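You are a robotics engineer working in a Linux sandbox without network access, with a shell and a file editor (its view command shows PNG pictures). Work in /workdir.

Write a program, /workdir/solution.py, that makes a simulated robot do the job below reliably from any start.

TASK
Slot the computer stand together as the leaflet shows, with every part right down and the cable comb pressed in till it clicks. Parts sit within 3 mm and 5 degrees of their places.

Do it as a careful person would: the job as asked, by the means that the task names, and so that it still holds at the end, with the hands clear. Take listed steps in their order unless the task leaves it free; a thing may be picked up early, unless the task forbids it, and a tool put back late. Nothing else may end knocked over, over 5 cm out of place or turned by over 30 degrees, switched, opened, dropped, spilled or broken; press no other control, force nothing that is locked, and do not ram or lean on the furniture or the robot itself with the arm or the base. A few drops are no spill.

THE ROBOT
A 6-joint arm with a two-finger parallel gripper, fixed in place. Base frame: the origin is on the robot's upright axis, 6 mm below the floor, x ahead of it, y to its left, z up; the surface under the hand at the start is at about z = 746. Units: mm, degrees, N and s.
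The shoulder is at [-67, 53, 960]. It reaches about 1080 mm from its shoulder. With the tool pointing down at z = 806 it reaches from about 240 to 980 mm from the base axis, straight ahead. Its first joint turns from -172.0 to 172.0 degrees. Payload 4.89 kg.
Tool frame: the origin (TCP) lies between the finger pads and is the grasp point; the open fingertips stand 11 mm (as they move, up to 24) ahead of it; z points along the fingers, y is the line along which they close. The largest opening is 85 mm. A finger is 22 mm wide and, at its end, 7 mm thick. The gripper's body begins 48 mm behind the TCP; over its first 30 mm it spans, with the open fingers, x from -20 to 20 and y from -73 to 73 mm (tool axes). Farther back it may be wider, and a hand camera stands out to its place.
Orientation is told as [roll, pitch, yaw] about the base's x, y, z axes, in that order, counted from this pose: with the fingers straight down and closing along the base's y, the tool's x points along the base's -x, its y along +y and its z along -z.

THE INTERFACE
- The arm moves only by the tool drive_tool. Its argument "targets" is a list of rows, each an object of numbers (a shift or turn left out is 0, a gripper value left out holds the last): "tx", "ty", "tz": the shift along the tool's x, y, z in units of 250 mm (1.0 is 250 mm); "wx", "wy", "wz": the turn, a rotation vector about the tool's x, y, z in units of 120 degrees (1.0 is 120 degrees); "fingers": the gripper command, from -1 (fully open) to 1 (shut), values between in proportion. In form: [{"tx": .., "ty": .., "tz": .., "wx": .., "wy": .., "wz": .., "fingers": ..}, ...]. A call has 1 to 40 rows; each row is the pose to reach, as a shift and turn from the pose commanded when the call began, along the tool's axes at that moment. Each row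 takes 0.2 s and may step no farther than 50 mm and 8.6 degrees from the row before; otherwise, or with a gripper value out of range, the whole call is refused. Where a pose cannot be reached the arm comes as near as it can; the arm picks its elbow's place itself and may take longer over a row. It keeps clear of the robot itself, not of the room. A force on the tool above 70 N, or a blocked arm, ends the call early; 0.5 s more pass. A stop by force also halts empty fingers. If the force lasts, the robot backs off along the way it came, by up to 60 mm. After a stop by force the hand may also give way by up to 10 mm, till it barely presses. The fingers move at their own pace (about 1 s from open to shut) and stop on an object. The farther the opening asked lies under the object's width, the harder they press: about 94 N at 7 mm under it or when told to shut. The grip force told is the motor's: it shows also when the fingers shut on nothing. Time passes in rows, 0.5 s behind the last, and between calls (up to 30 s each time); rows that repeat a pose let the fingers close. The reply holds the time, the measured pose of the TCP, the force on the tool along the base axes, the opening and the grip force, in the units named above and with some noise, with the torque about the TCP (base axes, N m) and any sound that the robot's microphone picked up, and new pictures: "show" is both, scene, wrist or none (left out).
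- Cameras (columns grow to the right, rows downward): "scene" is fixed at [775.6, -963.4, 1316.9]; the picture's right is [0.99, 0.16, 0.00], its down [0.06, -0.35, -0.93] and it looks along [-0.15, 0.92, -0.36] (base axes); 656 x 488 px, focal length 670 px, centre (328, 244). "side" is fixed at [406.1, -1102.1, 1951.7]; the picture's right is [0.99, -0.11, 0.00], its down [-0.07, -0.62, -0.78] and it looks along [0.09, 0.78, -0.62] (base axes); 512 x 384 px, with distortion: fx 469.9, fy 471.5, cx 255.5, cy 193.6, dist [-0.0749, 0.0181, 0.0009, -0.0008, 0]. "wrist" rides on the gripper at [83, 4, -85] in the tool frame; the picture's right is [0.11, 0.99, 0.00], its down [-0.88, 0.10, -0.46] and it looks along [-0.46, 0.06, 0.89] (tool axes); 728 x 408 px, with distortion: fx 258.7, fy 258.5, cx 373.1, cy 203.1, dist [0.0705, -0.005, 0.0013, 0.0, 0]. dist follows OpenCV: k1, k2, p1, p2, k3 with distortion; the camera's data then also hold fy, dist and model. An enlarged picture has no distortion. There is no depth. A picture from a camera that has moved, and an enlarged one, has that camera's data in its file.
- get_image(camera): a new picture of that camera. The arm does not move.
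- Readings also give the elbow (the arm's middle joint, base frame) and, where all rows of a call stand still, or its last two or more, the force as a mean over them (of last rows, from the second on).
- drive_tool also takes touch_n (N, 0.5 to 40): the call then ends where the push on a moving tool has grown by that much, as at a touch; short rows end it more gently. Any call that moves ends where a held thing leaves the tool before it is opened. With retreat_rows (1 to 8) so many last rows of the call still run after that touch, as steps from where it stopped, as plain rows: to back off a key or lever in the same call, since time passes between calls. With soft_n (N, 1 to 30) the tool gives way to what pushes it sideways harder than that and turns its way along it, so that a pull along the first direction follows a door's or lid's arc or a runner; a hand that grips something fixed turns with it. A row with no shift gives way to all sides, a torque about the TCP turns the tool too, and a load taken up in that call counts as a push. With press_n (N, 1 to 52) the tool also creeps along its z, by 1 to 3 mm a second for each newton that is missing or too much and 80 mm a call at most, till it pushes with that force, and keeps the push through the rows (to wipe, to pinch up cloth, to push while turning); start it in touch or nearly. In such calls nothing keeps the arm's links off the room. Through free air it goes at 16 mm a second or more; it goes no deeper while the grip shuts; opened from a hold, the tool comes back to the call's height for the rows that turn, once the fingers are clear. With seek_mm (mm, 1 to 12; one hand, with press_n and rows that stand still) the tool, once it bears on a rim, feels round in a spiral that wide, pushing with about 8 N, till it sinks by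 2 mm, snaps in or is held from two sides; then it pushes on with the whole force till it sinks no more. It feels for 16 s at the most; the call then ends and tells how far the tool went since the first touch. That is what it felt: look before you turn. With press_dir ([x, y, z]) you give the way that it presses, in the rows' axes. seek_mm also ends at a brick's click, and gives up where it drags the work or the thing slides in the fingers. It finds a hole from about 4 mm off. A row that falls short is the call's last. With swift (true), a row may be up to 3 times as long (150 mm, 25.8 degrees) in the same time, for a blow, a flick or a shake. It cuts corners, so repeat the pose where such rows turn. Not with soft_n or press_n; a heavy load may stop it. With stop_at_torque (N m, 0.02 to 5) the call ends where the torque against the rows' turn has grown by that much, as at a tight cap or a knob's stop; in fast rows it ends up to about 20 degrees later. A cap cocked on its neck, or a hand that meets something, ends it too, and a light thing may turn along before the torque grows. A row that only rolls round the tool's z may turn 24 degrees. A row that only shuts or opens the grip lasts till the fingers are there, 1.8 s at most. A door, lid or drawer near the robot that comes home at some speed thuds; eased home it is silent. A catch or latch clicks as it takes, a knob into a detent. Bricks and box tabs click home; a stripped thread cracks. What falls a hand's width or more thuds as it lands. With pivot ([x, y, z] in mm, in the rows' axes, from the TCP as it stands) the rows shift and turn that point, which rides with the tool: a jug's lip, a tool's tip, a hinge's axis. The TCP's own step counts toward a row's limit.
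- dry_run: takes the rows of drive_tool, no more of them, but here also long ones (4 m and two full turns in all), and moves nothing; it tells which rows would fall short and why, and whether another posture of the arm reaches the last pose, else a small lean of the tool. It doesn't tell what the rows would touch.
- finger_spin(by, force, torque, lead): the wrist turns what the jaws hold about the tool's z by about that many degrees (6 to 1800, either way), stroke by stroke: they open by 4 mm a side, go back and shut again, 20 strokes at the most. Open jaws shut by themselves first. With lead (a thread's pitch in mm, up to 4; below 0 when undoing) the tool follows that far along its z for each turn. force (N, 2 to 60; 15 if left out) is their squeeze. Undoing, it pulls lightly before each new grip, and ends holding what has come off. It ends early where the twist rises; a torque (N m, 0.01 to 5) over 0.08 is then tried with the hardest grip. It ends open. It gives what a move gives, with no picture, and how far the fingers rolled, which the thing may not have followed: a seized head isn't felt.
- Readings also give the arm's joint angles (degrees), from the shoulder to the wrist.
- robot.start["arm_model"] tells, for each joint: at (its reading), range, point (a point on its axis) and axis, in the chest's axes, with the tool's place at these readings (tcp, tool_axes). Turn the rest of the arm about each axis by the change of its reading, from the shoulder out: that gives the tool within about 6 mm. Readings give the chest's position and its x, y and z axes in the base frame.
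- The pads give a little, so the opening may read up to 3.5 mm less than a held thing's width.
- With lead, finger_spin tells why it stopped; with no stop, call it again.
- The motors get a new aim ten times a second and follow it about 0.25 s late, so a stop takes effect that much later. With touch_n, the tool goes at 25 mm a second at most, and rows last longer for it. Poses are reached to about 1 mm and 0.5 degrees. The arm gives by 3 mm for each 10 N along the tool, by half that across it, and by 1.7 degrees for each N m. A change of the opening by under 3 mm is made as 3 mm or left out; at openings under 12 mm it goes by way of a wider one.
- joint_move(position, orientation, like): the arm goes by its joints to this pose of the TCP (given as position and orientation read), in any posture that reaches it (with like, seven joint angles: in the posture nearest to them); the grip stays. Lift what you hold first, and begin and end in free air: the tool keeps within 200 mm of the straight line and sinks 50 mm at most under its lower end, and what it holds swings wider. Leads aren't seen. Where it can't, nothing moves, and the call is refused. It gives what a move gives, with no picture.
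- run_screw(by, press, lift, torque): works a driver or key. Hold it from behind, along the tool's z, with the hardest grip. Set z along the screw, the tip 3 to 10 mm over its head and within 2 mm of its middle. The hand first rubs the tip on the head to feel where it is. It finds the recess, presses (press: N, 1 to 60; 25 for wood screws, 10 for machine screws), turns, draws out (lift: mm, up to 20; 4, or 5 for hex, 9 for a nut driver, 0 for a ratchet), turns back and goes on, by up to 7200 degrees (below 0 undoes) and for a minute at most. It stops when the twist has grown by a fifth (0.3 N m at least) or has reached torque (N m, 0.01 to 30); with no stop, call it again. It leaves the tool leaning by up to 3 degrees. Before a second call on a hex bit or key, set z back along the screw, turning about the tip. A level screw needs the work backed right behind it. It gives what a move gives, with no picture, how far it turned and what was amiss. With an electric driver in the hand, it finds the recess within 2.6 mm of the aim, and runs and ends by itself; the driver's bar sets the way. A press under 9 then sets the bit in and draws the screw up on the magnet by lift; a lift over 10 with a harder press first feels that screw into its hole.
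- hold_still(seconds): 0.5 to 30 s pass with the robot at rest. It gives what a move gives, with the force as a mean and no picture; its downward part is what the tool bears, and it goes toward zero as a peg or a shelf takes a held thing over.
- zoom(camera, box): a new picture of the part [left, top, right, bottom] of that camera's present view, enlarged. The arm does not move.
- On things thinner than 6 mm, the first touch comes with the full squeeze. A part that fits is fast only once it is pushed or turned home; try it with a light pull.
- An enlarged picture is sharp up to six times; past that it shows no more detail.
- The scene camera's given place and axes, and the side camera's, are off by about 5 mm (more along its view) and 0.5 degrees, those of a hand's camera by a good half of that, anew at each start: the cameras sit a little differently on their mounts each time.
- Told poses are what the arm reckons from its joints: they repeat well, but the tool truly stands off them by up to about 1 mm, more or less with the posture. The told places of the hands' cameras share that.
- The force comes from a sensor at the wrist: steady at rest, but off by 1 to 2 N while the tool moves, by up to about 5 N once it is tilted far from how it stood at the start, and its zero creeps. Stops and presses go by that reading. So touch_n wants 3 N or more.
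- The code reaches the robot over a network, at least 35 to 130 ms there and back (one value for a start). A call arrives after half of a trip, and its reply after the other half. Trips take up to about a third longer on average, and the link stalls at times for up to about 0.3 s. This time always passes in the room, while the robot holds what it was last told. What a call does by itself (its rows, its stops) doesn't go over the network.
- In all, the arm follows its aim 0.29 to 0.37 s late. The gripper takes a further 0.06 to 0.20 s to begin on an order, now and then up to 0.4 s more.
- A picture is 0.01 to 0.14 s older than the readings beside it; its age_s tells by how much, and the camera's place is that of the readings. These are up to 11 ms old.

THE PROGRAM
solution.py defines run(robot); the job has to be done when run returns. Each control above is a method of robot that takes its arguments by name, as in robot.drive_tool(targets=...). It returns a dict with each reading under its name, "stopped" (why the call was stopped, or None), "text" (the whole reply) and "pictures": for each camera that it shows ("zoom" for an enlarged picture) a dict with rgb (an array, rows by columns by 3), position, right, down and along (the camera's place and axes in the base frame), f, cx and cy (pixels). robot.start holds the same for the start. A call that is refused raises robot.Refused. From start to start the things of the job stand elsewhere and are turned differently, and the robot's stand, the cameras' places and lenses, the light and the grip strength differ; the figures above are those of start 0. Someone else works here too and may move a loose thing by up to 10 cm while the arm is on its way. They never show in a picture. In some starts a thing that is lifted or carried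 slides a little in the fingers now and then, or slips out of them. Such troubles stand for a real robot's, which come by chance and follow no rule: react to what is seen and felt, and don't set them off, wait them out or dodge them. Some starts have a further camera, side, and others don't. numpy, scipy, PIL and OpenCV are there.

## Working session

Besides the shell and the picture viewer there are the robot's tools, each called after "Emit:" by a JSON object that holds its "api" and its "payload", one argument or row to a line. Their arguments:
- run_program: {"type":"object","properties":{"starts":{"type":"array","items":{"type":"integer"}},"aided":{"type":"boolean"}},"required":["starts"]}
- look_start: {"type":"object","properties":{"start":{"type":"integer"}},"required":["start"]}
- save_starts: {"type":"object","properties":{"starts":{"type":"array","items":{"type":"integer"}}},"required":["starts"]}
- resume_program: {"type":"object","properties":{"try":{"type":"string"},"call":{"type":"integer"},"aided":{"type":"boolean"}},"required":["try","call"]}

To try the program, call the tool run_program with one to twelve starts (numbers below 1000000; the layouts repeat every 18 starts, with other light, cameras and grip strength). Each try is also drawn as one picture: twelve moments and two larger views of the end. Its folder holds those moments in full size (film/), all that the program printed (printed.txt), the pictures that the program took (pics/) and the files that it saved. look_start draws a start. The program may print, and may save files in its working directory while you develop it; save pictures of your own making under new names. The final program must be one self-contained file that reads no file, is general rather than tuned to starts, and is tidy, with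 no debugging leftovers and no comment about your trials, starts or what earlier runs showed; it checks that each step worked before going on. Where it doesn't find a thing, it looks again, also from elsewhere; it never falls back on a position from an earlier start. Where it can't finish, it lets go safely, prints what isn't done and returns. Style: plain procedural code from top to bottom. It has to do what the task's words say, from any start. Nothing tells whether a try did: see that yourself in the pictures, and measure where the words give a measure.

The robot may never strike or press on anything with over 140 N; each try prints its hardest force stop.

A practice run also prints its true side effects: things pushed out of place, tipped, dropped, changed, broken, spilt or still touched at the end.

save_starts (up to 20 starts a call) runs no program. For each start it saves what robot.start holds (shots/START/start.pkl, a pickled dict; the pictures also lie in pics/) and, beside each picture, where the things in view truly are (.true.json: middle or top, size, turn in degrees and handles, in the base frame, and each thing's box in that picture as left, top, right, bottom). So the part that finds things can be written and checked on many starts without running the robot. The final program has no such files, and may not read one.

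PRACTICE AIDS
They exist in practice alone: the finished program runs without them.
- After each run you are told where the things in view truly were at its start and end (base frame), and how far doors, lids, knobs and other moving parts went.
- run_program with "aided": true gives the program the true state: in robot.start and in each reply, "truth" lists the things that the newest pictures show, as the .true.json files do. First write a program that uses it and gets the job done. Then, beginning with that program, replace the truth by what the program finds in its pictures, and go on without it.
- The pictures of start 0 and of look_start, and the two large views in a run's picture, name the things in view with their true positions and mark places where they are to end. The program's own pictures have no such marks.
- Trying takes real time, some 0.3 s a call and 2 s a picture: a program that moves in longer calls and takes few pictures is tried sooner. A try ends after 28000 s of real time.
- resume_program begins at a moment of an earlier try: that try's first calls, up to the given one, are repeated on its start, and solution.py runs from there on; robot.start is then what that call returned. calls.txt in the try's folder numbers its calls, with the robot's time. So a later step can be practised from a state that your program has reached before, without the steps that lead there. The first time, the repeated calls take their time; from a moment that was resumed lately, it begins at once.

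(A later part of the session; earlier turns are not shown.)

```bash
cd /workdir && cat src/60_hold.py src/40_move.py
```

```text
# ---------------------------------------------------------------- taking hold

# Where the fingers can close on each part: the point between them, the roll and yaw that turn the
# closing line from the part's y, the width there, and a cost. A rail is held off its middle, so that
# the hand's camera sees its end.
HOLDS = {
    'comb': [((0, 0, 15), 0, 0, 18, 0), ((0, 0, 15), 0, 90, 32, 1)],
    'stop': [((0, 0, 18), 0, 0, 20, 0), ((0, 0, 18), 0, 90, 24, 0.3)],
    'pad': [((0, 0, 8.5), 0, 0, 20, 0), ((0, 0, 8.5), 0, 90, 32, 0.3)],
    'cheek': [((8, 0, 52), 0, 0, 9, 0), ((-25, 0, 48), 0, 0, 9, 1), ((0, 0, 15), 0, 0, 9, 3),
              ((-34, 0, 33), 90, 0, 66, 4), ((-88, 0, 23), 90, 0, 46, 8),
              ((85.2, 0, 85.5), 0, 90, 13.6, 6), ((85.2, 0, 88), 0, 90, 13.6, 6.5)],
    'rail': [((x, 0, z), roll, 0, width, ((abs(x) - 45) / 30) ** 2) for x in (-117, -70, -45, 0, 45, 70, 117)
             for z, roll, width in ((-9, 0, 20), (-12, 90, 24))],
}


def grasps_of(part, twists=(0,)):
    """Ways to hold a part as it lies, the best first. G is the tool's pose in the part's axes.

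    With a twist, the fingers close that many degrees askew of its faces.
    """
    grasps, sole = [], to_room(part, part.shape.skin)[:, 2].min()
    for (point, roll, yaw, width, cost), twist, tilt, flip in product(
            HOLDS[part.kind], twists, range(0, 360, 5), (0, 180)):
        G = from_step(np.r_[np.multiply(point, W.scale), twist * part.T[2, :3]]) @ pose(roll=roll, yaw=yaw)
        G = G @ pose(pitch=tilt) @ pose(yaw=flip) @ FINGERS_DOWN
        T, width = part.T @ G, width * W.scale
        if lean_of(T) < 113:
            continue
        blind = {'rail': point[0] * G[0, 0] <= 0, 'cheek': G[0, 0] > 0.5}.get(part.kind, False)
        cost += (180 - lean_of(T)) / 20 + 2.5 * blind + abs(twist) / 10
        cost -= 0.1 * point[0] * np.clip(part.T[2, 0], -0.3, 0.3) * (part.kind == 'rail')
        deepest = (T[2, 3] - sole - 1.8 - 11 * abs(T[2, 0])) / -T[2, 2]
        for depth, room in product({min(depth * W.scale, deepest) for depth in (6, 3, 0, -3, -6)}, (16, 8)):
            if depth > -10:
                grasps.append(SimpleNamespace(
                    cost=cost + (6 - depth) / 6 + (16 - room) / 10, G=G @ pose(z=depth - fingertip(width)),
                    width=width, opening=min(width + room + abs(twist) / 3, 85), twist=twist))
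    return sorted(grasps, key=lambda grasp: grasp.cost)


def grips_well(part, grasp):
    """Whether both pads bear on enough of the part, and the open hand is clear of it."""
    heights = fingertip(grasp.width) - np.arange(0.5, 30)
    face = np.array(list(product(np.arange(-10.5, 11), [grasp.width / 2 - 1.5], heights)))
    solids, hand = part.shape.solids, hand_at(grasp.G, grasp.opening).shape.skin
    areas = [np.sum(gap_to(solids, apply(grasp.G, face * [1, side, 1]) / W.scale) < 0) for side in (1, -1)]
    return min(areas) >= 28 and gap_to(solids, apply(grasp.G, hand) / W.scale).min() > 0.8


def crowding(part, T, openings, support=None, slanting=False):
    """A cost for how near the hand comes to other things at this pose; infinite where it cannot go.

    It comes from straight above or, slanting, the last stretch along its fingers.
    """
    if not (in_reach(T) and in_reach(raised(T, 60))):
        return np.inf
    points = np.concatenate([hand_points(T, opening) for opening in openings])
    if clearance(points, others(part)) < 1.0:
        return np.inf
    shift = way_out(points, others(part), [-T[:3, 2]] * slanting)
    if shift is None or not in_reach(pose(*shift) @ T):
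        return np.inf
    beside = [thing for thing in others(part, support) if not is_plate(thing)]
    return max(0, 7 - clearance(points, beside, floor=False)) / 2.5 + norm(shift) / 20


def way_to_draw_out(part, T):
    """The shift that takes a part, held at this pose, from under what is over it; or None."""
    lengthwise = part.T[:3, 0]
    points = np.r_[to_room(part, part.shape.skin), hand_points(T, 20)]
    return way_out(points + (0, 0, 3), others(part), [-T[:3, 2], lengthwise, -lengthwise], gap=-1.5)


def taking_cost(part, grasp):
    T = part.T @ grasp.G
    cost = crowding(part, T, (grasp.width, grasp.opening), slanting=True)
    if cost == np.inf or not grips_well(part, grasp) or not part.base and way_to_draw_out(part, T) is None:
        return np.inf
    return cost


def plan(part, goals, steepest, support=None, twists=(0,)):
    """The best grasp that takes the part from where it lies to one of the goals, with that goal's index."""
    if not goals:
        return None
    best, least, upward = None, np.inf, np.array([goal[2, :3] for goal in goals])
    # A part that cannot be set upright yet is best left with its top toward the robot, and a rail on its end.
    merits = np.array([lean_of(goal) / 4 + 4 * abs(goal[:2, 2] @ unit(goal[:2, 3]) + 0.75)
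                       - 14 * abs(goal[2, 0]) * (part.kind == 'rail') for goal in goals])
    options = []
    for grasp in grasps_of(part, twists):
        leans = np.degrees(np.arccos(np.clip(-upward @ grasp.G[:3, 2], -1, 1)))
        options.append((grasp.cost + merits + np.where(leans < steepest, leans / 15, np.inf), grasp))
    patience = 1500
    for costs, grasp in sorted(options, key=lambda option: option[0].min()):
        if costs.min() >= least or patience < 0:
            break
        costs += taking_cost(part, grasp) + abs(posture(part.T @ grasp.G).last) / 700
        for index in np.argsort(costs, kind='stable')[:60]:
            if costs[index] < least:
                T, patience = goals[index] @ grasp.G, patience - 1
                cost = costs[index] + crowding(part, T, (grasp.width, grasp.opening), support)
                if cost + abs(posture(T).last) / 700 < least:
                    least, best, grasp.index = cost + abs(posture(T).last) / 700, grasp, index
                    patience = min(patience, 100)
    return best


def still_there(part, freedom):
    """Fit the part to a new look from where the hand is; tells whether it shows."""
    fit(part, close_views(part, 2 if is_large(part) else 1), freedom, 4)
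    return part.match > 0.5 and part.ends > 0.35


def close_on(part, grasp):
    """Lower the open fingers round the part, and shut them."""
    T = part.T @ grasp.G
    shift = way_out(hand_points(T, grasp.opening), others(part), [-T[:3, 2]], gap=0)
    before = T if shift is None else pose(*shift) @ T
    travel(raised(before, 30))
    move(before, T, stride=4, touch_n=5)
    if norm((W.tool - T)[:3, 3]) > 4:
        move(raised(before, 10), stride=4)
        raise Setback('the fingers met something on the way down')
    move(W.aim)
    set_fingers(0)
    if not grasp.width - 4 < W.opening < grasp.width + 2.5 and not (grasp.twist and W.opening > 9):
        set_fingers(grasp.opening)
        move(before, stride=4)
        raise Setback('the fingers did not close on it')


def pick(part, grasp):
    """Take the part in the planned way, and lift it off what bears it."""
    T, W.room = part.T @ grasp.G, grasp.opening
    shift = way_out(hand_points(T, grasp.opening), others(part), [-T[:3, 2]])
    out = way_to_draw_out(part, T)
    travel(raised(pose(*shift) @ T, 45), grasp.opening)
    if not shift.any() and not still_there(part, level_freedom(part, 3, 0, 1)):
        raise Setback('it has moved')
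    close_on(part, grasp)
    # The fingers centre and square the part; along their faces it stays as it lay.
    left = step_between(W.tool, part.T @ grasp.G) * [1, 0, 1, 0, 1, 0]
    grip = from_step(left) @ inv(grasp.G)
    part.T = W.tool @ grip
    if part.kind == 'rail' and not still_there(part, level_freedom(part, 3, 1, 1)):
        raise Setback('it has moved')
    W.held, W.grip = part, grip
    way = [W.aim, raised(W.aim, 3), raised(pose(*out) @ W.aim, 3), raised(pose(*out) @ W.aim, 16)]
    move(*way[1:], way[-1], way[-1], stride=4)
    if (W.force - W.tare)[2] < -4.5:
        move(*way[2::-1], stride=4)
        W.held = None
        raise Setback('it is caught in something')


def measure_grip(part, goal):
    """See how the part sits in the fingers: it may have slid down, or swung too far to reach its goal.

    The less likely a guess, the better it has to match.
    """
    large, old = is_large(part), W.grip
    views = close_views(part, 2 if large else 1)
    move(W.aim)
    squeezed, pads, guesses = np.abs(old[1, :3]) > 0.7, W.tool @ pose(z=fingertip(W.opening) - 8), []
    slides = range(0, {'cheek': 37, 'rail': 17}.get(part.kind, 23), 4 if large else 2)
    for slide, shift in product(slides, {0, 4 * large}):
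        guess = copy_at(part, raised(W.tool @ old, -slide))
        freedom = np.r_[np.where(squeezed, 1, (shift, shift, 6)), 3 * (large and squeezed[0]), 0, 1]
        fit(guess, views, freedom, 3 if large else 1.4, blockers=others(part))
        guesses.append((guess.match + guess.holes / 10 - min(slide, 16) / 400 - shift / 200, guess))
    if max(guess.match for _, guess in guesses) < (0.86 if part.kind == 'rail' else 0.65):
        for swing, slide in product(range(-45, 46, 10), (0, 6)):
            guess = copy_at(part, raised(pads @ pose(pitch=swing) @ inv(pads) @ W.tool @ old, -slide))
            freedom = np.r_[np.where(squeezed, 0.3, 3), np.where(squeezed, 10, 0.3)]
            fit(guess, views, freedom, 6, blockers=others(part))
            if norm(step_between(W.tool @ old, guess.T)[3:]) > (3 if large else 8):
                guesses.append((guess.match + guess.holes / 10 - (0.06 if large else 0.15), guess))
    merit, best = max(guesses, key=lambda entry: entry[0])
    if merit > 0.5:
        part.T, part.match, W.grip = best.T, best.match, inv(W.tool) @ best.T
    if norm(step_between(old, W.grip)[3:]) > 5 and crowding(part, goal @ inv(W.grip), [W.room]) == np.inf:
        raise Setback('it has swung in the fingers')


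def let_go():
    """Open the fingers a little and go up."""
    W.held = None
    set_fingers(max(W.room, W.opening))
    move(raised(W.aim, 15), stride=8)
    move(raised(W.aim, 45), stride=20)


def is_open(points, obstacles, gap):
    """Whether these points keep this gap from the obstacles, also as they come down from above."""
    return clearance(points, obstacles, floor=False) > gap and way_out(points, obstacles, gap=gap) is not None


def ground_at(places):
    """The height of what would bear a part at each place; NaN near an edge."""
    plate, board = plate_gaps(places), gap_to([W.board], places[:, :2])
    return W.table + np.select([plate < -12, plate < 12, board < -5, board < 40],
                               [FOOT_HEIGHT * W.scale, np.nan, BOARD_HEIGHT, np.nan], 0)


def resting_places(part):
    """Poses in which the part can be set down, at least as upright as it is, with room around it."""
    rests = [T for T in rests_of(part.shape)
             if np.abs(T[2, int(part.kind == 'cheek'):3]).max() > 0.99 and lean_of(T) < lean_of(part.T) + 25]
    beside = [to_room(thing, thing.shape.skin) for thing in others(part) if not is_plate(thing)]
    nearest, places = KDTree(np.concatenate([[(0, 0, 0)], *beside])[:, :2]), []
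    for rest, yaw in product(rests, np.arange(0, 360, 24) + W.random.uniform(0, 24)):
        skin = apply(pose(yaw=yaw) @ rest, part.shape.skin * W.scale)
        shift = np.r_[-skin.mean(0)[:2], 3 - skin[:, 2].min()]
        outline = (skin + shift)[::len(skin) // 40] * [1, 1, 0]
        sole = W.spots[:, None] + outline * (0.8 if part.kind == 'cheek' and lean_of(rest) < 1 else 0.5)
        ground = ground_at(sole.reshape(-1, 3)).reshape(sole.shape[:2])
        room = nearest.query((W.spots[:, None] + outline)[..., :2], distance_upper_bound=70)[0].min(1)
        merit = np.minimum(room, 70) - np.abs(norm(W.spots[:, :2]) - 650) / 8 + W.random.uniform(0, 15, len(room))
        good, chosen = (np.ptp(ground, axis=1) == 0) & (room > 10), []
        for spot in np.c_[W.spots[:, :2], ground[:, 0]][good][np.argsort(-merit[good])]:
            if len(chosen) < 3 and all(norm(spot - other) > 100 for other in chosen):
                chosen += [spot] if is_open(skin + shift + spot, others(part), 2) else []
        places += [pose(*spot + shift, yaw=yaw) @ rest for spot in chosen]
    return places


def table_doubt(place):
    """How far a place is from where there is known to be table."""
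    return norm((W.spots - place)[:, :2]).min()


def set_down(goal):
    """Lower the held part till it touches, and let it go."""
    travel(raised(goal @ inv(W.grip), 30))
    measure_grip(W.held, goal)
    T = goal @ inv(W.grip)
    travel(raised(T, 12))
    move(raised(T, -14), stride=1.5, touch_n=4)
    W.held = None
    set_fingers(W.room)
    move(W.aim @ pose(z=-30), stride=5)
    let_go()


def put_aside():
    """Set the held part down where there is room, or else on whatever is under it."""
    for place in sorted(resting_places(W.held), key=lambda T: round(T[2, :3] @ W.grip[2, :3], 1)):
        if crowding(W.held, place @ inv(W.grip), (W.opening, W.room)) < np.inf:
            return set_down(place)
    move(raised(W.aim, W.table - W.aim[2, 3]), stride=4, touch_n=4)
    lose(W.held)
    let_go()


def ways_to_push(part):
    """Shifts by which the part can slide over the table, those that give the fingers most room first."""
    skin, grasps, options = to_room(part, part.shape.skin), grasps_of(part), []
    hands = [hand_points(part.T @ grasp.G, grasp.opening) for grasp in grasps[::len(grasps) // 50 + 1]]
    beside = [thing for thing in others(part) if not is_plate(thing) or thing.T[2, 3] > skin[:, 2].min() + 5]
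    lengthwise = heading(part.T[:3, int(abs(part.T[2, 0]) > 0.7)])
    for yaw in range(0, 360, 90 if is_large(part) else 30):
        for distance in (12, 24, 36, 48, 60):
            shift = pose(yaw=lengthwise + yaw)[:3, 0] * distance
            now, then = (table_doubt(middle_of(part) + by) for by in (0, shift))
            if clearance(skin + shift + (0, 0, 3), beside, floor=False) < -1.5 or then > max(now, 30):
                break
            room = sorted(min(10, clearance(hand[hand[:, 2] < W.table + 150] + shift, beside, floor=False))
                          for hand in hands)
            options.append((np.mean(room[-5:]) + np.mean(room) / 3 + W.random.uniform(0, 1), shift))
    return [shift for _, shift in sorted(options, key=lambda option: -option[0])]


def nudge(part):
    """With shut fingers, push a part that cannot be gripped to where it has more room."""
    skin, middle = to_room(part, part.shape.skin), middle_of(part)
    for shift in ways_to_push(part):
        way = unit(shift)
        behind = (middle - skin) @ way
        sole = skin[behind > behind.max() - 15, 2].min() if is_large(part) else skin[:, 2].min()
        for lean in np.linspace(0, 65, 120):
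            T = from_step(np.r_[middle, lean * unit(W.random.normal(size=2)), 0])
            T = T @ pose(yaw=heading(way) + 90 * W.random.integers(4) + lean * W.random.normal() / 3) @ FINGERS_DOWN
            tip = apply(T, list(product((-11, 11), (-7, 7), fingertip(0) - np.array([0, 12]))))
            T = pose(*-way[:2] * (behind.max() + 3 + np.max((tip - middle) @ way)), sole + 4 - tip[:, 2].min()) @ T
            end, points = pose(*shift + 3 * way) @ T, hand_points(T, 0)
            if (crowding(None, T, [0], slanting=True) < np.inf and in_reach(end)
                    and all(clearance(points + k * way, others(part)) > 1 for k in np.arange(3, norm(shift) + 4, 6))):
                before = pose(*way_out(points, W.things, [-T[:3, 2]])) @ T
                travel(raised(before, 30), 0)
                if not move(before, T, stride=4, touch_n=5):
                    move(end, stride=4, touch_n=5)
                    part.T = pose(*way * max(0, (W.tool - T)[:3, 3] @ way - 3)) @ part.T
                    move(T, stride=8)
                move(before, raised(before, 30), stride=8)
                return
    raise Setback('there is no way to take hold of it')


def turn_up(part):
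    """Lay a part down so that it is easier to put in."""
    places = resting_places(part)
    grasp = plan(part, places, 64)
    if not grasp and not is_large(part):
        grasp = plan(part, places, 64, twists=(12, -12, 24, -24, 36, -36))
    if not grasp:
        return nudge(part)
    pick(part, grasp)
    set_down(places[grasp.index])


# ---------------------------------------------------------------- moving

def take_readings(reply):
    W.tool = pose(*reply['position'], *reply['orientation']) @ FINGERS_DOWN
    W.opening, W.force = reply['gripper_width'], np.array(reply['wrist_force'])
    for line in reply['text'].splitlines():
        if line.startswith('heard'):
            W.sounds += re.findall('snap|click|pop', line)
    return reply


def begin(robot):
    start, arm = robot.start, robot.start['arm_model']
    W.robot, W.things, W.spots, W.sounds, W.survey = robot, [], [], [], []
    W.foot = W.zone = W.held = W.grip = W.lost_at = None
    W.scale, W.table, W.room, W.random = 1.0, 741.0, 85.0, np.random.default_rng(0)
    W.pushes, W.pushes_checked, W.doubtful = 0, 0, set()
    W.camera_error = {camera: np.eye(4) for camera in start['pictures']}
    take_readings(start)
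    W.aim, W.tare = W.tool, W.force
    lens = start['pictures']['wrist']
    W.mount, W.field = inv(W.tool) @ told_pose(lens), 0.9 * np.array([lens['cx'], lens['cy']]) / lens['f']
    joints, axes = np.array(arm['point']), np.array(arm['axis'])
    W.shoulder = joints[0] + start['chest position']
    W.arm_length = sum(norm(np.cross(joints[k + 1] - joints[k], axes[1])) for k in (2, 3))
    W.side_step = (joints[6] - joints[0]) @ axes[1]
    W.link_length = abs((joints[6] - joints[5]) @ axes[5])
    W.hand_length = (arm['tcp'] - joints[5]) @ axes[6]


def posture(T):
    """For a pose of the tool: the first and last joints' angles, the arm's stretch, the wrist's housings,
    and how much nearer the wrist may come before the arm meets the robot's body.
    """
    wrist = T[:3, 3] - W.hand_length * T[:3, 2] - W.shoulder
    first = np.arctan2(wrist[1], wrist[0]) - np.arcsin(min(W.side_step / norm(wrist[:2]), 1))
    sideways = np.array([-np.sin(first), np.cos(first), 0])
    knuckle = wrist - W.link_length * unit(np.cross(T[:3, 2], sideways))
    return SimpleNamespace(first=np.degrees(first), last=heading(sideways @ T[:3, 1::-1]),
                           stretch=norm(knuckle - W.side_step * sideways),
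                           leeway=norm((wrist + W.shoulder)[:2]) - np.interp(wrist[2], (120, 260), (335, 420)),
                           housings=W.shoulder + [knuckle, knuckle - W.side_step * sideways])


def in_reach(T):
    """Whether the arm can take this pose with its wrist over the work area."""
    arm = posture(T)
    return (arm.leeway > 0 and arm.stretch < W.arm_length - 6 and abs(arm.last) < 170
            and in_zone(apply(T, (0, 0, -W.hand_length)), near=1000))


def clearance(points, obstacles, floor=True):
    """The least gap between these points and the obstacles or the table, up to 40 mm."""
    least = min(40.0, points[:, 2].min() - W.table) if floor else 40.0
    for thing in obstacles:
        near = points[norm(points - middle_of(thing)) < thing.shape.radius + 50]
        if len(near):
            doubt = 8 * (thing.kind == 'leaflet')
            least = min(least, gap_to(thing.shape.solids, to_model(thing, near)).min() - doubt)
    return least


def hand_points(T, opening):
    """Points on the hand and the wrist."""
    ball = 60 * unit(np.array(list(product((-1, 0, 1), repeat=3))))
    return np.concatenate([apply(T, hand_at(T, opening).shape.skin), *(posture(T).housings[:, None] + ball)])


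def loaded_points(T, opening):
    """Points on the hand, the wrist and what the hand holds."""
    load = [apply(T @ W.grip, W.held.shape.skin * W.scale)] if W.held else []
    return np.concatenate([hand_points(T, opening), *load])


def in_zone(places, near=380):
    """Whether places lie over the work area, which stretches to the left and right of the foot."""
    if W.zone is None:
        return np.ones(np.shape(places)[:-1], bool)
    ahead, aside, _ = apply(inv(W.zone), places).T
    return np.maximum(ahead / 380, -ahead / near) ** 4 + (aside / 560) ** 4 < 1


def is_free(T, gap=20.0):
    """Whether the hand can go to this pose with room to spare."""
    points = loaded_points(T, W.opening)
    return in_reach(T) and points[:, 2].min() > W.table + 60 and clearance(points, others(W.held)) > gap


def way_out(points, obstacles, directions=(), gap=1.2):
    """The shortest shift, along one of these directions, after which the points can rise freely; or None."""
    points = points[points[:, 2] < W.table + 150]
    column = np.arange(12, 125, 14)[:, None, None] * [0, 0, 1]
    directions = list(directions) or [np.zeros(3)]
    for distance in range(0, 160, 8):
        for way in directions:
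            if all(clearance(points + distance * way + up, obstacles, floor=False) > gap for up in column):
                return distance * way
        directions = [way for way in directions
                      if way.any() and clearance(points + (distance + 8) * way, obstacles, floor=False) > gap]


def yaw_of(T):
    """The tool's turn about the vertical, apart from its lean."""
    R = (T @ FINGERS_DOWN)[:3, :3]
    return heading((R[0, 0] + R[1, 1], R[1, 0] - R[0, 1]))


def way_between(A, B, stride):
    """Poses along the straight way from A to B, within reach, turning the way round that the wrist allows."""
    turn, a, b = wrap(yaw_of(B) - yaw_of(A)), posture(A), posture(B)
    turn += 360 * round((wrap(b.first - a.first) - b.last + a.last - turn) / 360)
    start, end = (step_between(np.eye(4), T @ FINGERS_DOWN @ pose(yaw=-yaw_of(T))) for T in (A, B))
    count = int(max(norm((end - start)[:3]) / stride, abs(turn) / 7.5 + norm((end - start)[3:]) / 5)) + 1
    way = []
    for part in np.arange(1, count + 1) / count:
        T = from_step(start + part * (end - start)) @ pose(yaw=yaw_of(A) + part * turn) @ FINGERS_DOWN
        beyond = posture(T).stretch - max(W.arm_length - 6, a.stretch, b.stretch)
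        within = min(0, a.leeway, b.leeway) - posture(T).leeway - 1
        T[:2, 3] += (max(within, 0) - 1.1 * max(beyond, 0)) * unit(T[:2, 3] - W.shoulder[:2])
        way += [T] if max(beyond, within) <= 0 else [between((way or [A])[-1], T), T]
    return way


def between(A, B):
    return A @ from_step(step_between(A, B) / 2)


def drive(way, opening=None, **options):
    """Send poses as rows; gives why they were stopped. Rows count from W.aim, the pose last commanded."""
    for first in range(0, len(way), 20):
        chunk = way[first:first + 20]
        steps = [step_between(W.aim, T) / np.repeat([250, 120], 3) for T in chunk]
        rows = [dict(zip(('tx', 'ty', 'tz', 'wx', 'wy', 'wz'), step.tolist())) for step in steps]
        if opening is not None:
            rows[0]['fingers'] = float(np.clip(1 - opening / 42.5, -1, 1))
        reply = take_readings(W.robot.drive_tool(targets=rows, **options))
        W.aim = W.tool if 'out of reach' in reply['text'] else chunk[-1]
        stopped = reply['stopped'] or ('out of reach' if norm(step_between(W.aim, chunk[-1])) > 4 else None)
        if stopped:
            on_line = 'touch_n' in options and 'line' in stopped
            W.aim = raised(W.aim, W.tool[2, 3] - W.aim[2, 3]) if on_line else W.tool
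        if W.held:
            W.held.T = W.tool @ W.grip
            if 'left the tool' in (stopped or '') or W.opening < 4:
                lose(W.held)
                raise Setback('it slipped out of the fingers')
        if stopped:
            return stopped


def move(*stations, stride=30.0, opening=None, **options):
    """Go through the stations in straight lines."""
    way = [T for A, B in zip((W.aim,) + stations, stations) for T in way_between(A, B, stride)]
    return drive(way, opening, **options)


def set_fingers(opening):
    drive([W.aim], opening)


def travel(goal, opening=None):
    """Go up, across and down to the goal, high enough for the hand and its load to clear all things."""
    stations, apart = [goal], step_between(W.aim, goal)
    if norm(goal[:2, 3] - W.aim[:2, 3]) > 8 or norm(apart[3:]) > 5:
        for height in min(W.aim[2, 3], goal[2, 3]) + np.arange(0, 400, 15):
            ends = [raised(T, max(0, height - T[2, 3])) for T in (W.aim, goal)]
            swept = np.concatenate([loaded_points(T, max(W.opening, opening or 0))[k % 3::3]
                                    for k, T in enumerate([ends[0]] + way_between(*ends, 15.0))])
            if swept[:, 2].min() > W.table + 65 and clearance(swept, others(W.held)) > 18:
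                break
        for T in ends:
            inward = max(posture(T).stretch - W.arm_length + 4, 0) + min(posture(T).leeway, 0)
            T[:2, 3] -= 1.2 * inward * unit(T[:2, 3] - W.shoulder[:2])
        stations = [ends[0], ends[0], ends[1], ends[1], goal]
    play = np.repeat([0.65, 0.35], 3)
    for way in (stations, [goal]):
        stopped = move(*way, goal, goal, opening=opening)
        W.aim, W.tare = W.tool @ from_step(step_between(W.tool, W.aim).clip(-play, play)), W.force
        if stopped or norm(W.tool[:3, 3] - goal[:3, 3]) < 1.5:
            break
    if stopped or norm(W.tool[:3, 3] - goal[:3, 3]) > 5:
        raise Setback('the arm was stopped on its way')


def viewpoint(target, distance, yaw, slant=15.0, roll=0.0, pitch=0.0):
    """The tool's pose that has the target at this distance from the camera, slant degrees off its z."""
    T = pose(*target, roll, pitch, yaw) @ FINGERS_DOWN
    back = distance * np.array([np.sin(np.radians(slant)), 0, -np.cos(np.radians(slant))])
    return T @ pose(*(back - W.mount[:3, 3]))
```

```bash
cd /workdir; cat tools/b.sh tools/r.sh tools/final.sh tools/ed.py tools/rep.sh; ls dev tools; cat dev/exp.py | head -60
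```

```text
cd /workdir && cat src/*.py dev/hooks.py $1 > solution.py && python3 -m py_compile solution.py && (python3 -m pyflakes solution.py 2>/dev/null; true)
# r.sh RUN CALL expfile : build a resume experiment
cd /workdir && (cat dev/res.py; echo "RUN,CALL='$1',$2"; cat ${3:-dev/exp.py}) > /tmp/x.py && sh tools/b.sh /tmp/x.py
cd /workdir && cat src/*.py > solution.py && python3 -m py_compile solution.py && wc -l solution.py
def sub(p, *pairs):
    p='/workdir/src/'+p; s=open(p).read()
    for a,b in zip(pairs[::2],pairs[1::2]):
        assert s.count(a)==1, (s.count(a), a)
        s=s.replace(a,b)
    open(p,'w').write(s)
def func(p, name, text):
    import re
    p='/workdir/src/'+p; s=open(p).read()
    m=re.search(r'^def '+name+r'\(.*?(?=\n\n\n|\Z)', s, re.S|re.M); assert m, name
    open(p,'w').write(s[:m.start()]+text.strip('\n')+s[m.end():] if text else s[:m.start()]+s[m.end()+3:])
# short report of a run number
for d in /workdir/runs/$1_start${2:-*}; do echo "== ${d##*/}"; python3 - $d <<'P'
import sys,re
out='';S=[]
for l in open(sys.argv[1]+'/dbg.txt'):
    w=l.split()
    if len(w)<2: continue
    n,k=w[0],w[1]
    if k=='calibrate': out+=re.search(r'm0\.\d+',l).group()+' '+re.search(r' s[01]\.\d{3}',l).group()+' |'
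    elif k=='measure' and 'False' in l: out+=f' notthere@{n}:{w[2].split("(")[0]}'
    elif k=='feel_down': out+=f' f{w[3]}'
    elif k=='push': out+=(' p' if 'True' in l else ' P!')+l.split('height ')[1].split()[0]
    elif k=='offset_of':
        v=[float(x) for x in l.split('[')[-1].split(']')[0].split()]
        if max(map(abs,v[1:] if 'rail' in l else v))>1.45: out+=f' off@{n}'+str(v).replace(' ','')
    elif k=='sway_of':
        S.append(float(l.split('-> ')[1].split()[0]))
        if len(S)%2==0 and (abs(S[-1]+S[-2])>1.75 or abs(S[-1]-S[-2])>1.2): out+=f' ~{S[-2]}/{S[-1]}'
    elif k=='true_up': out+=' T'+w[3][0]+'|'
    elif k=='install': out+=f' {w[2][0]}{w[3][0]}@{n}|'
    elif k in('straighten','press_on','turn_up','find_foot_again'): out+=f' {k.upper()}@{n}'
    elif k=='!!': out+=f' !!{n} '+' '.join(w[2:])+';'
    elif k=='VERDICT': out+='\n  '+l.strip()
    elif k=='real': out+=' '+' '.join(x.split('.')[0] for x in w[1:])
    elif 'Error' in l or 'File ' in l: out+='\n'+l.strip()
out=re.sub(r"( !!\d+ ([^;]*);)( !!\d+ \2;)+",r"\1(rep)",out).replace(" Setback","");out=re.sub(r" f-?[01]\.\d p-?[01]\.\d","",out);print(out if len(out)<1400 else out[:1000]+' ... '+out[-400:])
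P
done
dev:
aided.py
base.py
drop.py
exp.py
hooks.py
probe.py
res.py
survey.py

tools:
b.sh
ed.py
final.sh
fr.sh
layouts.pkl
lm.py
mk_grip.py
mk_lay.py
mont.py
mv.sh
off.py
r.sh
rect.py
rep.sh
sh.py
sh2.py
shotsum.py
t_cal.py
t_close.py
t_col.py
t_col2.py
t_drop.py
t_ff.py
t_find.py
t_foot.py
t_grip.py
t_grip.sh
t_grip2.sh
t_hole.py
t_meas.py
t_measure.py
t_off.py
t_pad.py
t_pad2.py
t_plan.py
t_rise.py
t_rise.sh
t_seat.py
t_show.py
t_stock.py
t_sway.py
t_trouble.py
t_x.py
t_y.py
tl.py
def _run(robot):
    load_state(robot, RUN, CALL); W.aim=W.tool; W.pushes=1
    R=sorted([t for t in W.things if t.kind=='rail'],key=lambda t:t.seat[1,3]); placed=dict(zip(('front rail','middle rail','rear rail'),R),foot=W.foot)
    _s=sway_of
    def s(c):
        r=_s(c); tru(); return r
    globals()['sway_of']=s
    true_up(placed)
```

```bash
cd /workdir && cat dev/hooks.py dev/res.py && sed -n '/^def fit(/,/^def /p;/^def level_freedom/,/^def /p' src/20_see.py src/30_find.py && sed -n 1,60p src/10_geom.py
```

```text
# ======== development hooks (not part of the final program)
import pickle, time, traceback
LOG = []
NAMES = {'stand foot':'foot','side cheek':'cheek','slotted rail':'rail','plain rail':'rail','front stop':'stop','rest pad':'pad','cable comb':'comb','cheek rack':'rack','computer stand leaflet':'leaflet'}
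def dbg(*a):
    with np.printoptions(precision=1, suppress=True, linewidth=200):
        print(getattr(getattr(W,'robot',None),'n',0), *[round(float(x),2) if isinstance(x,(float,np.floating)) else x for x in a], file=open('dbg.txt','a'))
def snapshot():
    ix=lambda t: next((i for i,u in enumerate(W.things) if u is t),None)
    return dict(scale=W.scale, table=W.table, err=dict(W.camera_error), things=[(t.kind,t.T.copy(),dict(seat=t.seat,base=ix(t.base),holes=t.holes,score=t.score)) for t in W.things], grip=W.grip, held=ix(W.held), aim=W.aim, spots=list(W.spots), sounds=list(W.sounds), zone=W.zone, lost=LOST[0])
class Spy:
    def __init__(s, robot):
        s._r = robot; s.start = robot.start; s.Refused = robot.Refused; s.truth = robot.start.get('truth'); s.n = 0; s.npic=0; s.busy=0
        s.file=open('log.pkl','wb'); pickle.dump(robot.start,s.file)
    def __getattr__(s, name):
        def call(**kw):
            t=time.time(); r = getattr(s._r, name)(**kw); s.n += 1; s.busy+=time.time()-t
            if r.get('truth') is not None: s.truth = r['truth']
            for k, c in r.get('pictures', {}).items():
                s.npic+=1
                pickle.dump(dict(pic=dict(c, rgb=cv2.imencode('.png', c['rgb'])[1]), camera=kw.get('camera'), tool=W.tool, opening=W.opening, truth=r.get('truth'), tag='/'.join(STACK), n=s.n, state=snapshot()), s.file); s.file.flush()
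            if 'position' in r:
                s.clock=r['clock']
                known=('clock','position','orientation','wrist_','mean force','gripper_width','grip_force','joint','elbow','chest')
                extra=[l[:170] for l in r['text'].split('\n') if not l.startswith(known)]
                opts={k:v for k,v in kw.items() if k!='targets'}
                print(s.n, r['clock'], STACK[-1:], len(kw.get('targets',[])), opts, r['position'], r['orientation'], 'F', r['wrist_force'], r['wrist_torque'], 'w', r['gripper_width'], r['grip_force'], 'j7', r['joint angles'][6], extra, file=open('moves.txt','a'))
            return r
        return call
def true_things(truth):
    out=[]
    for t in truth or []:
        if t['name'] in NAMES:
            k=NAMES[t['name']]; th=thing_at(k,None); th.name=t['name']; th.tilt=t['tilt']
            th.T=pose(*t['centre'],yaw=t['yaw']+(90 if k in('cheek','leaflet') else 0))@pose(*(-th.shape.middle*scale_of(th)))
            out.append(th)
    return out
def say(t):
    if isinstance(t,np.ndarray) and t.shape==(4,4): return f'<{t[0,3]:.0f},{t[1,3]:.0f},{t[2,3]:.1f}>'
    if isinstance(t,np.ndarray): return np.array2string(t,precision=1,suppress_small=True)
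    if hasattr(t,'G'): return f'grasp at {say(t.G)} w{t.width:.0f} o{t.opening:.0f} tw{t.twist} #{t.index}'
    if hasattr(t,'kind'):
        m=middle_of(t); s=f'{t.kind}({m[0]:.0f},{m[1]:.0f},{m[2]:.0f} l{lean_of(t.T):.0f} s{t.score:.2f} m{t.match:.2f}'+(f' h{t.holes:.2f} e{t.ends:.2f}' if t.shape.radius>50 else '')
        c=[middle_of(u)-m for u in true_things(getattr(W.robot,'truth',None)) if u.kind==t.kind]
        return s+(' true%+.0f%+.0f%+.0f'%tuple(min(c,key=norm)) if c else '')+')'
    if isinstance(t,(list,tuple)): return '' if t and hasattr(t[0],'rgb') else '['+' '.join(say(u) for u in t[:4])+']'
    if isinstance(t,(float,np.floating)): return f'{t:.1f}'
    return '' if callable(t) else str(t)
STACK=[]; LOST=[None]; _lose=lose
def lose(part):
    _lose(part); LOST[0]=(part.kind,W.lost_at)
def spy_on(name, args=1, after=None):
    f=globals().get(name)
    if f is None: return
    def g(*a,**k):
        STACK.append(name); t=time.process_time()
        try: r=f(*a,**k)
        except (Setback,GiveUp) as e:
            if not hasattr(e,'told'): e.told=1; dbg('  '*len(STACK)+'!!', name, type(e).__name__, e)
            raise
        finally: STACK.pop()
        t=time.process_time()-t
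        if args is not None: dbg('  '*len(STACK)+name, *[say(x) for x in a[:args]], *(['->',say(r)] if r is not None else []), *([after(*a)] if after else []), *([f'{t:.0f}s'] if t>3 else []))
        return r
    globals()[name]=g
def hook_all():
    spy_on('find_foot',0,lambda:say(W.things)+f' s{W.scale:.3f}'); spy_on('calibrate',0,lambda:say(W.foot)+f' s{W.scale:.3f} '+say(step_between(np.eye(4),W.camera_error['wrist'])))
    spy_on('take_stock',0,lambda:' '.join(say(t) for t in W.things))
    spy_on('measure_grip',1,lambda p,g:say(inv(W.grip)[:3,3])); spy_on('fit_foot',0,lambda *v:say(W.foot))
    spy_on('push',2,lambda T,*a:f'height {W.tool[2,3]-T[2,3]:.1f}')
    for n in 'sway_of measure plan still_there offset_of refit likeliest turn_up nudge roll_over straighten press_on install lose set_down'.split(): spy_on(n)
    for n in 'find_foot_again withdraw true_up'.split(): spy_on(n,0)
    spy_on('feel_down',0); spy_on('sticks',0); spy_on('press_and_draw',0,lambda T:say(step_between(W.tool,T)[:3]))
    for n in 'set_upright pick insert measure_seat close_on let_go fetch recover survey second_views'.split(): spy_on(n,None)
def verdict():
    if not W.robot.truth: return
    W.robot.get_image(camera='scene'); T=W.robot.truth; f=[t for t in T if t['name']=='stand foot'][0]; s=W.scale
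    F=pose(*f['centre'],yaw=heading(W.foot.T[:3,0])); out=[]; worst=0
    goals={'comb':[(0,-35,12.5)],'cheek':[(x,0,56.2) for x in(-95,95)],'rail':[(0,y,75.7+.342*y) for y in(-68,0,68)],'stop':[(x,-68,74.5) for x in(-55,55)],'pad':[(x,68,112) for x in(-55,55)]}
    for t in T:
        k=NAMES.get(t['name'])
        if k in goals:
            d=min((apply(inv(F),t['centre'])-s*np.array(g) for g in goals[k]),key=norm); worst=max(worst,norm(d))
            out.append(f"{k}{d.round(1).tolist()}t{t['tilt']}" if norm(d)>1.9 or t['tilt']>1 else '')
    dbg('VERDICT',len(out),f'worst {worst:.1f}',*filter(None,out))
_run = run
def run(robot):
    t0=time.time(); spy=Spy(robot); hook_all()
    try: _run(spy); verdict()
    except Exception: dbg(traceback.format_exc()); raise
    finally:
        dbg('real', time.time()-t0, 'robot', spy.busy, 'cpu', time.process_time(), 'pics', spy.npic, 'clock', spy.__dict__.get('clock'))


# ======== development: go on from a logged moment
def load_state(robot, run, call):
    now=robot.start; f=open(f'/workdir/runs/{run}/log.pkl','rb'); robot.start=pickle.load(f); begin(robot); S=[]; first=None
    def put(e):
        s=e['state']; W.scale,W.table,W.camera_error,W.grip=s['scale'],s['table'],dict(s['err']),s['grip']; W.things=[thing_at(k,T) for k,T,f in s['things']]
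        W.foot=W.things[0]; W.aim,W.spots,W.sounds,W.zone=s['aim'],np.array(s['spots']),s['sounds'],s['zone']; W.held=None if s['held'] is None else W.things[s['held']]
        for t,(k,T,f) in zip(W.things,s['things']): vars(t).update(f); t.base=None if f['base'] is None else W.things[f['base']]
    while True:
        e=pickle.load(f)
        if e['tag'].startswith('take_stock'):
            W.tool,W.opening=e['tool'],e['opening']; S.append(make_view(dict(e['pic'],rgb=cv2.imdecode(e['pic']['rgb'],1)),'wrist'))
        elif S and not first:
            first=1; put(e); W.survey=S; W.black=gripper_colour(S); W.board=ConvexHull(np.concatenate([to_room(t,t.shape.points)[:,:2] for t in loose_parts('rail')])).equations
            for view in S: view.rgb[silhouette(view, [thing for thing in W.things if thing.kind in HOLDS])] = 255, 0, 255
        if e['n']>=call: break
    put(e); take_readings(now); W.tare=W.force
def tru(tag=''):
    W.robot.get_image(camera='scene'); T={}
    f=[t for t in W.robot.truth if t['name']=='stand foot'][0]; F=pose(*f['centre'],yaw=heading(W.foot.T[:3,0]))
    with np.printoptions(precision=1,suppress=True): dbg(tag,'foot',f['centre'][:2],f['yaw'],*[f"{t['name'][:2]}{apply(inv(F),t['centre']).round(1)}t{t['tilt']}" for t in W.robot.truth if ('side cheek' in t['name'] or t['name'].endswith('rail')) and norm(np.array(t['centre'])-f['centre'])<150],
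        'tool',(inv(W.foot.T)@W.tool)[:3,3],'F',(W.force-W.tare)@W.foot.T[:3,:3],'M',10*W.torque@W.foot.T[:3,:3])
_tr=take_readings
def take_readings(r):
    W.torque=np.array(r['wrist_torque']); return _tr(r)
def fit(thing, views, freedom, reach=4.0, camera_freedom=(0, 0), scale_freedom=0.0, blockers=None):
    """Move a thing's model onto its edges in the views; gives how well it matches (0 to 1).

    Also noted: how well its holes and its ends match, and the sum of the evidence for this pose.
    Freedom says by how much it may be off along and about its own axes; the camera's place and
    turn and the kit's scale are fitted too where they are given freedom.
    """
    blockers = others(thing) if blockers is None else blockers
    spread = np.r_[freedom, np.repeat(camera_freedom, 3), scale_freedom] + 1e-6
    total, sighted = np.zeros(13), None
    thing.match, thing.holes, thing.ends, thing.evidence = 0.0, 0.0, 0.0, -np.inf
    for window in np.geomspace(reach, 0.7, 7):
        if sighted is None or np.abs(step_between(sighted, thing.T)).max() > 1.5:
            sighted = thing.T
            in_sight = [edges_in_sight(thing, eye_of(view)[:3, 3], blockers + [view.hand]) for view in views]
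        rows = []
        for view, shown in zip(views, in_sight):
            shown = shown[project(view, to_room(thing, thing.shape.points[shown]))[2]]
            if len(shown):
                offset, mm, points, across = edge_offsets(thing, view, shown, window)
                effects = [sign * np.c_[across @ T[:3, :3],
                                        np.radians(np.cross(points - T[:3, 3], across)) @ T[:3, :3]]
                           for sign, T in ((1, thing.T), (-1, eye_of(view)))]
                growth = np.sum((points - thing.T[:3, 3]) * across, axis=1)
                rows.append(np.c_[effects[0], effects[1], growth, offset, mm, thing.shape.hole[shown],
                                  thing.shape.end[shown]])
        if sum(map(len, rows)) < 12:
            return 0.0
        rows = np.concatenate(rows)
        found = ~np.isnan(rows[:, 13])
        effect, offset, mm, hole = rows[:, :13], np.nan_to_num(rows[:, 13]), rows[:, 14], rows[:, 15] > 0
        change = np.zeros(13)
        for tolerance in (0.6, 0.4, 0.25, 0.25):
            miss = (offset - effect @ change) / np.maximum(tolerance * window, 0.5 * mm)
            weight = found / (1 + miss ** 2) ** 2 / (0.3 ** 2 + mm ** 2)
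            change = np.linalg.solve(effect.T * weight @ effect + np.diag(spread ** -2),
                                     effect.T @ (weight * offset) - total / spread ** 2)
        total += change
        thing.T = thing.T @ from_step(change[:6])
        W.camera_error[views[0].camera] = W.camera_error[views[0].camera] @ from_step(change[6:12])
        W.scale *= 1 + change[12]
    agrees = found * np.exp(-((offset - effect @ change) / (0.45 + 0.5 * mm)) ** 2)
    thing.match = agrees[~hole].sum() / (np.sum(~hole) + 3)
    thing.holes = agrees[hole].sum() / (np.sum(hole) + 3)
    thing.ends = (agrees @ rows[:, 16] + 1) / (rows[:, 16].sum() + 2)
    # A tilted pose needs more proof than a level one. A rail's ends and notches tell the most.
    doubt = 0.6 + 0.08 * (np.abs(thing.T[2, :3]).max() < 0.9999) - 0.3 * rows[:, 16] * (thing.kind == 'rail')
    thing.evidence = np.sum((agrees - doubt)[~hole]) + max(0, np.sum(agrees[hole] - 0.35))
    return thing.match


def level_freedom(thing, shift=10.0, rise=10.0, turn=10.0, tip=0.0):
def level_freedom(thing, shift=10.0, rise=10.0, turn=10.0, tip=0.0):
    """Freedom in a thing's own axes for sliding, rising, turning about the vertical and tipping."""
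    upright = thing.T[2, :3] ** 2
    upright = np.where(upright < 0.02, 0, np.where(upright > 0.98, 1, upright))
    return np.r_[shift + (rise - shift) * upright, tip + (turn - tip) * upright]


def close_views(thing, count):
"""Slot the computer stand together: comb, cheeks, plain rail, slotted rails, front stops, rest pads.

Every thing is a set of convex blocks whose edges are matched to the pictures. Poses are 4 x 4
matrices in the base frame; units are mm, degrees and N.
"""
import re
from itertools import product
from types import SimpleNamespace

import cv2
import numpy as np
from scipy.spatial import ConvexHull, KDTree
from scipy.spatial.transform import Rotation

# What is known so far: the robot, the arm's pose, the cameras' errors, the kit's scale, the things.
W = SimpleNamespace()


class Setback(Exception):
    """A move did not do what it was meant to; the step can be tried again."""


class GiveUp(Exception):
    """The step cannot be done."""


# ---------------------------------------------------------------- poses

def pose(x=0.0, y=0.0, z=0.0, roll=0.0, pitch=0.0, yaw=0.0):
    T = np.eye(4)
    T[:3, :3] = Rotation.from_euler('xyz', [roll, pitch, yaw], degrees=True).as_matrix()
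    T[:3, 3] = x, y, z
    return T


def from_step(step):
    """The pose for a shift and a rotation vector in degrees."""
    T = np.eye(4)
    T[:3, :3] = Rotation.from_rotvec(step[3:], degrees=True).as_matrix()
    T[:3, 3] = step[:3]
    return T


def step_between(A, B):
    """The shift and rotation vector that lead from A to B, in the axes of A."""
    T = inv(A) @ B
    return np.r_[T[:3, 3], Rotation.from_matrix(T[:3, :3]).as_rotvec(degrees=True)]


def inv(T):
    return np.linalg.inv(T)


def apply(T, points):
    return np.asarray(points) @ T[:3, :3].T + T[:3, 3]


def norm(vectors):
    return np.linalg.norm(vectors, axis=-1)
```

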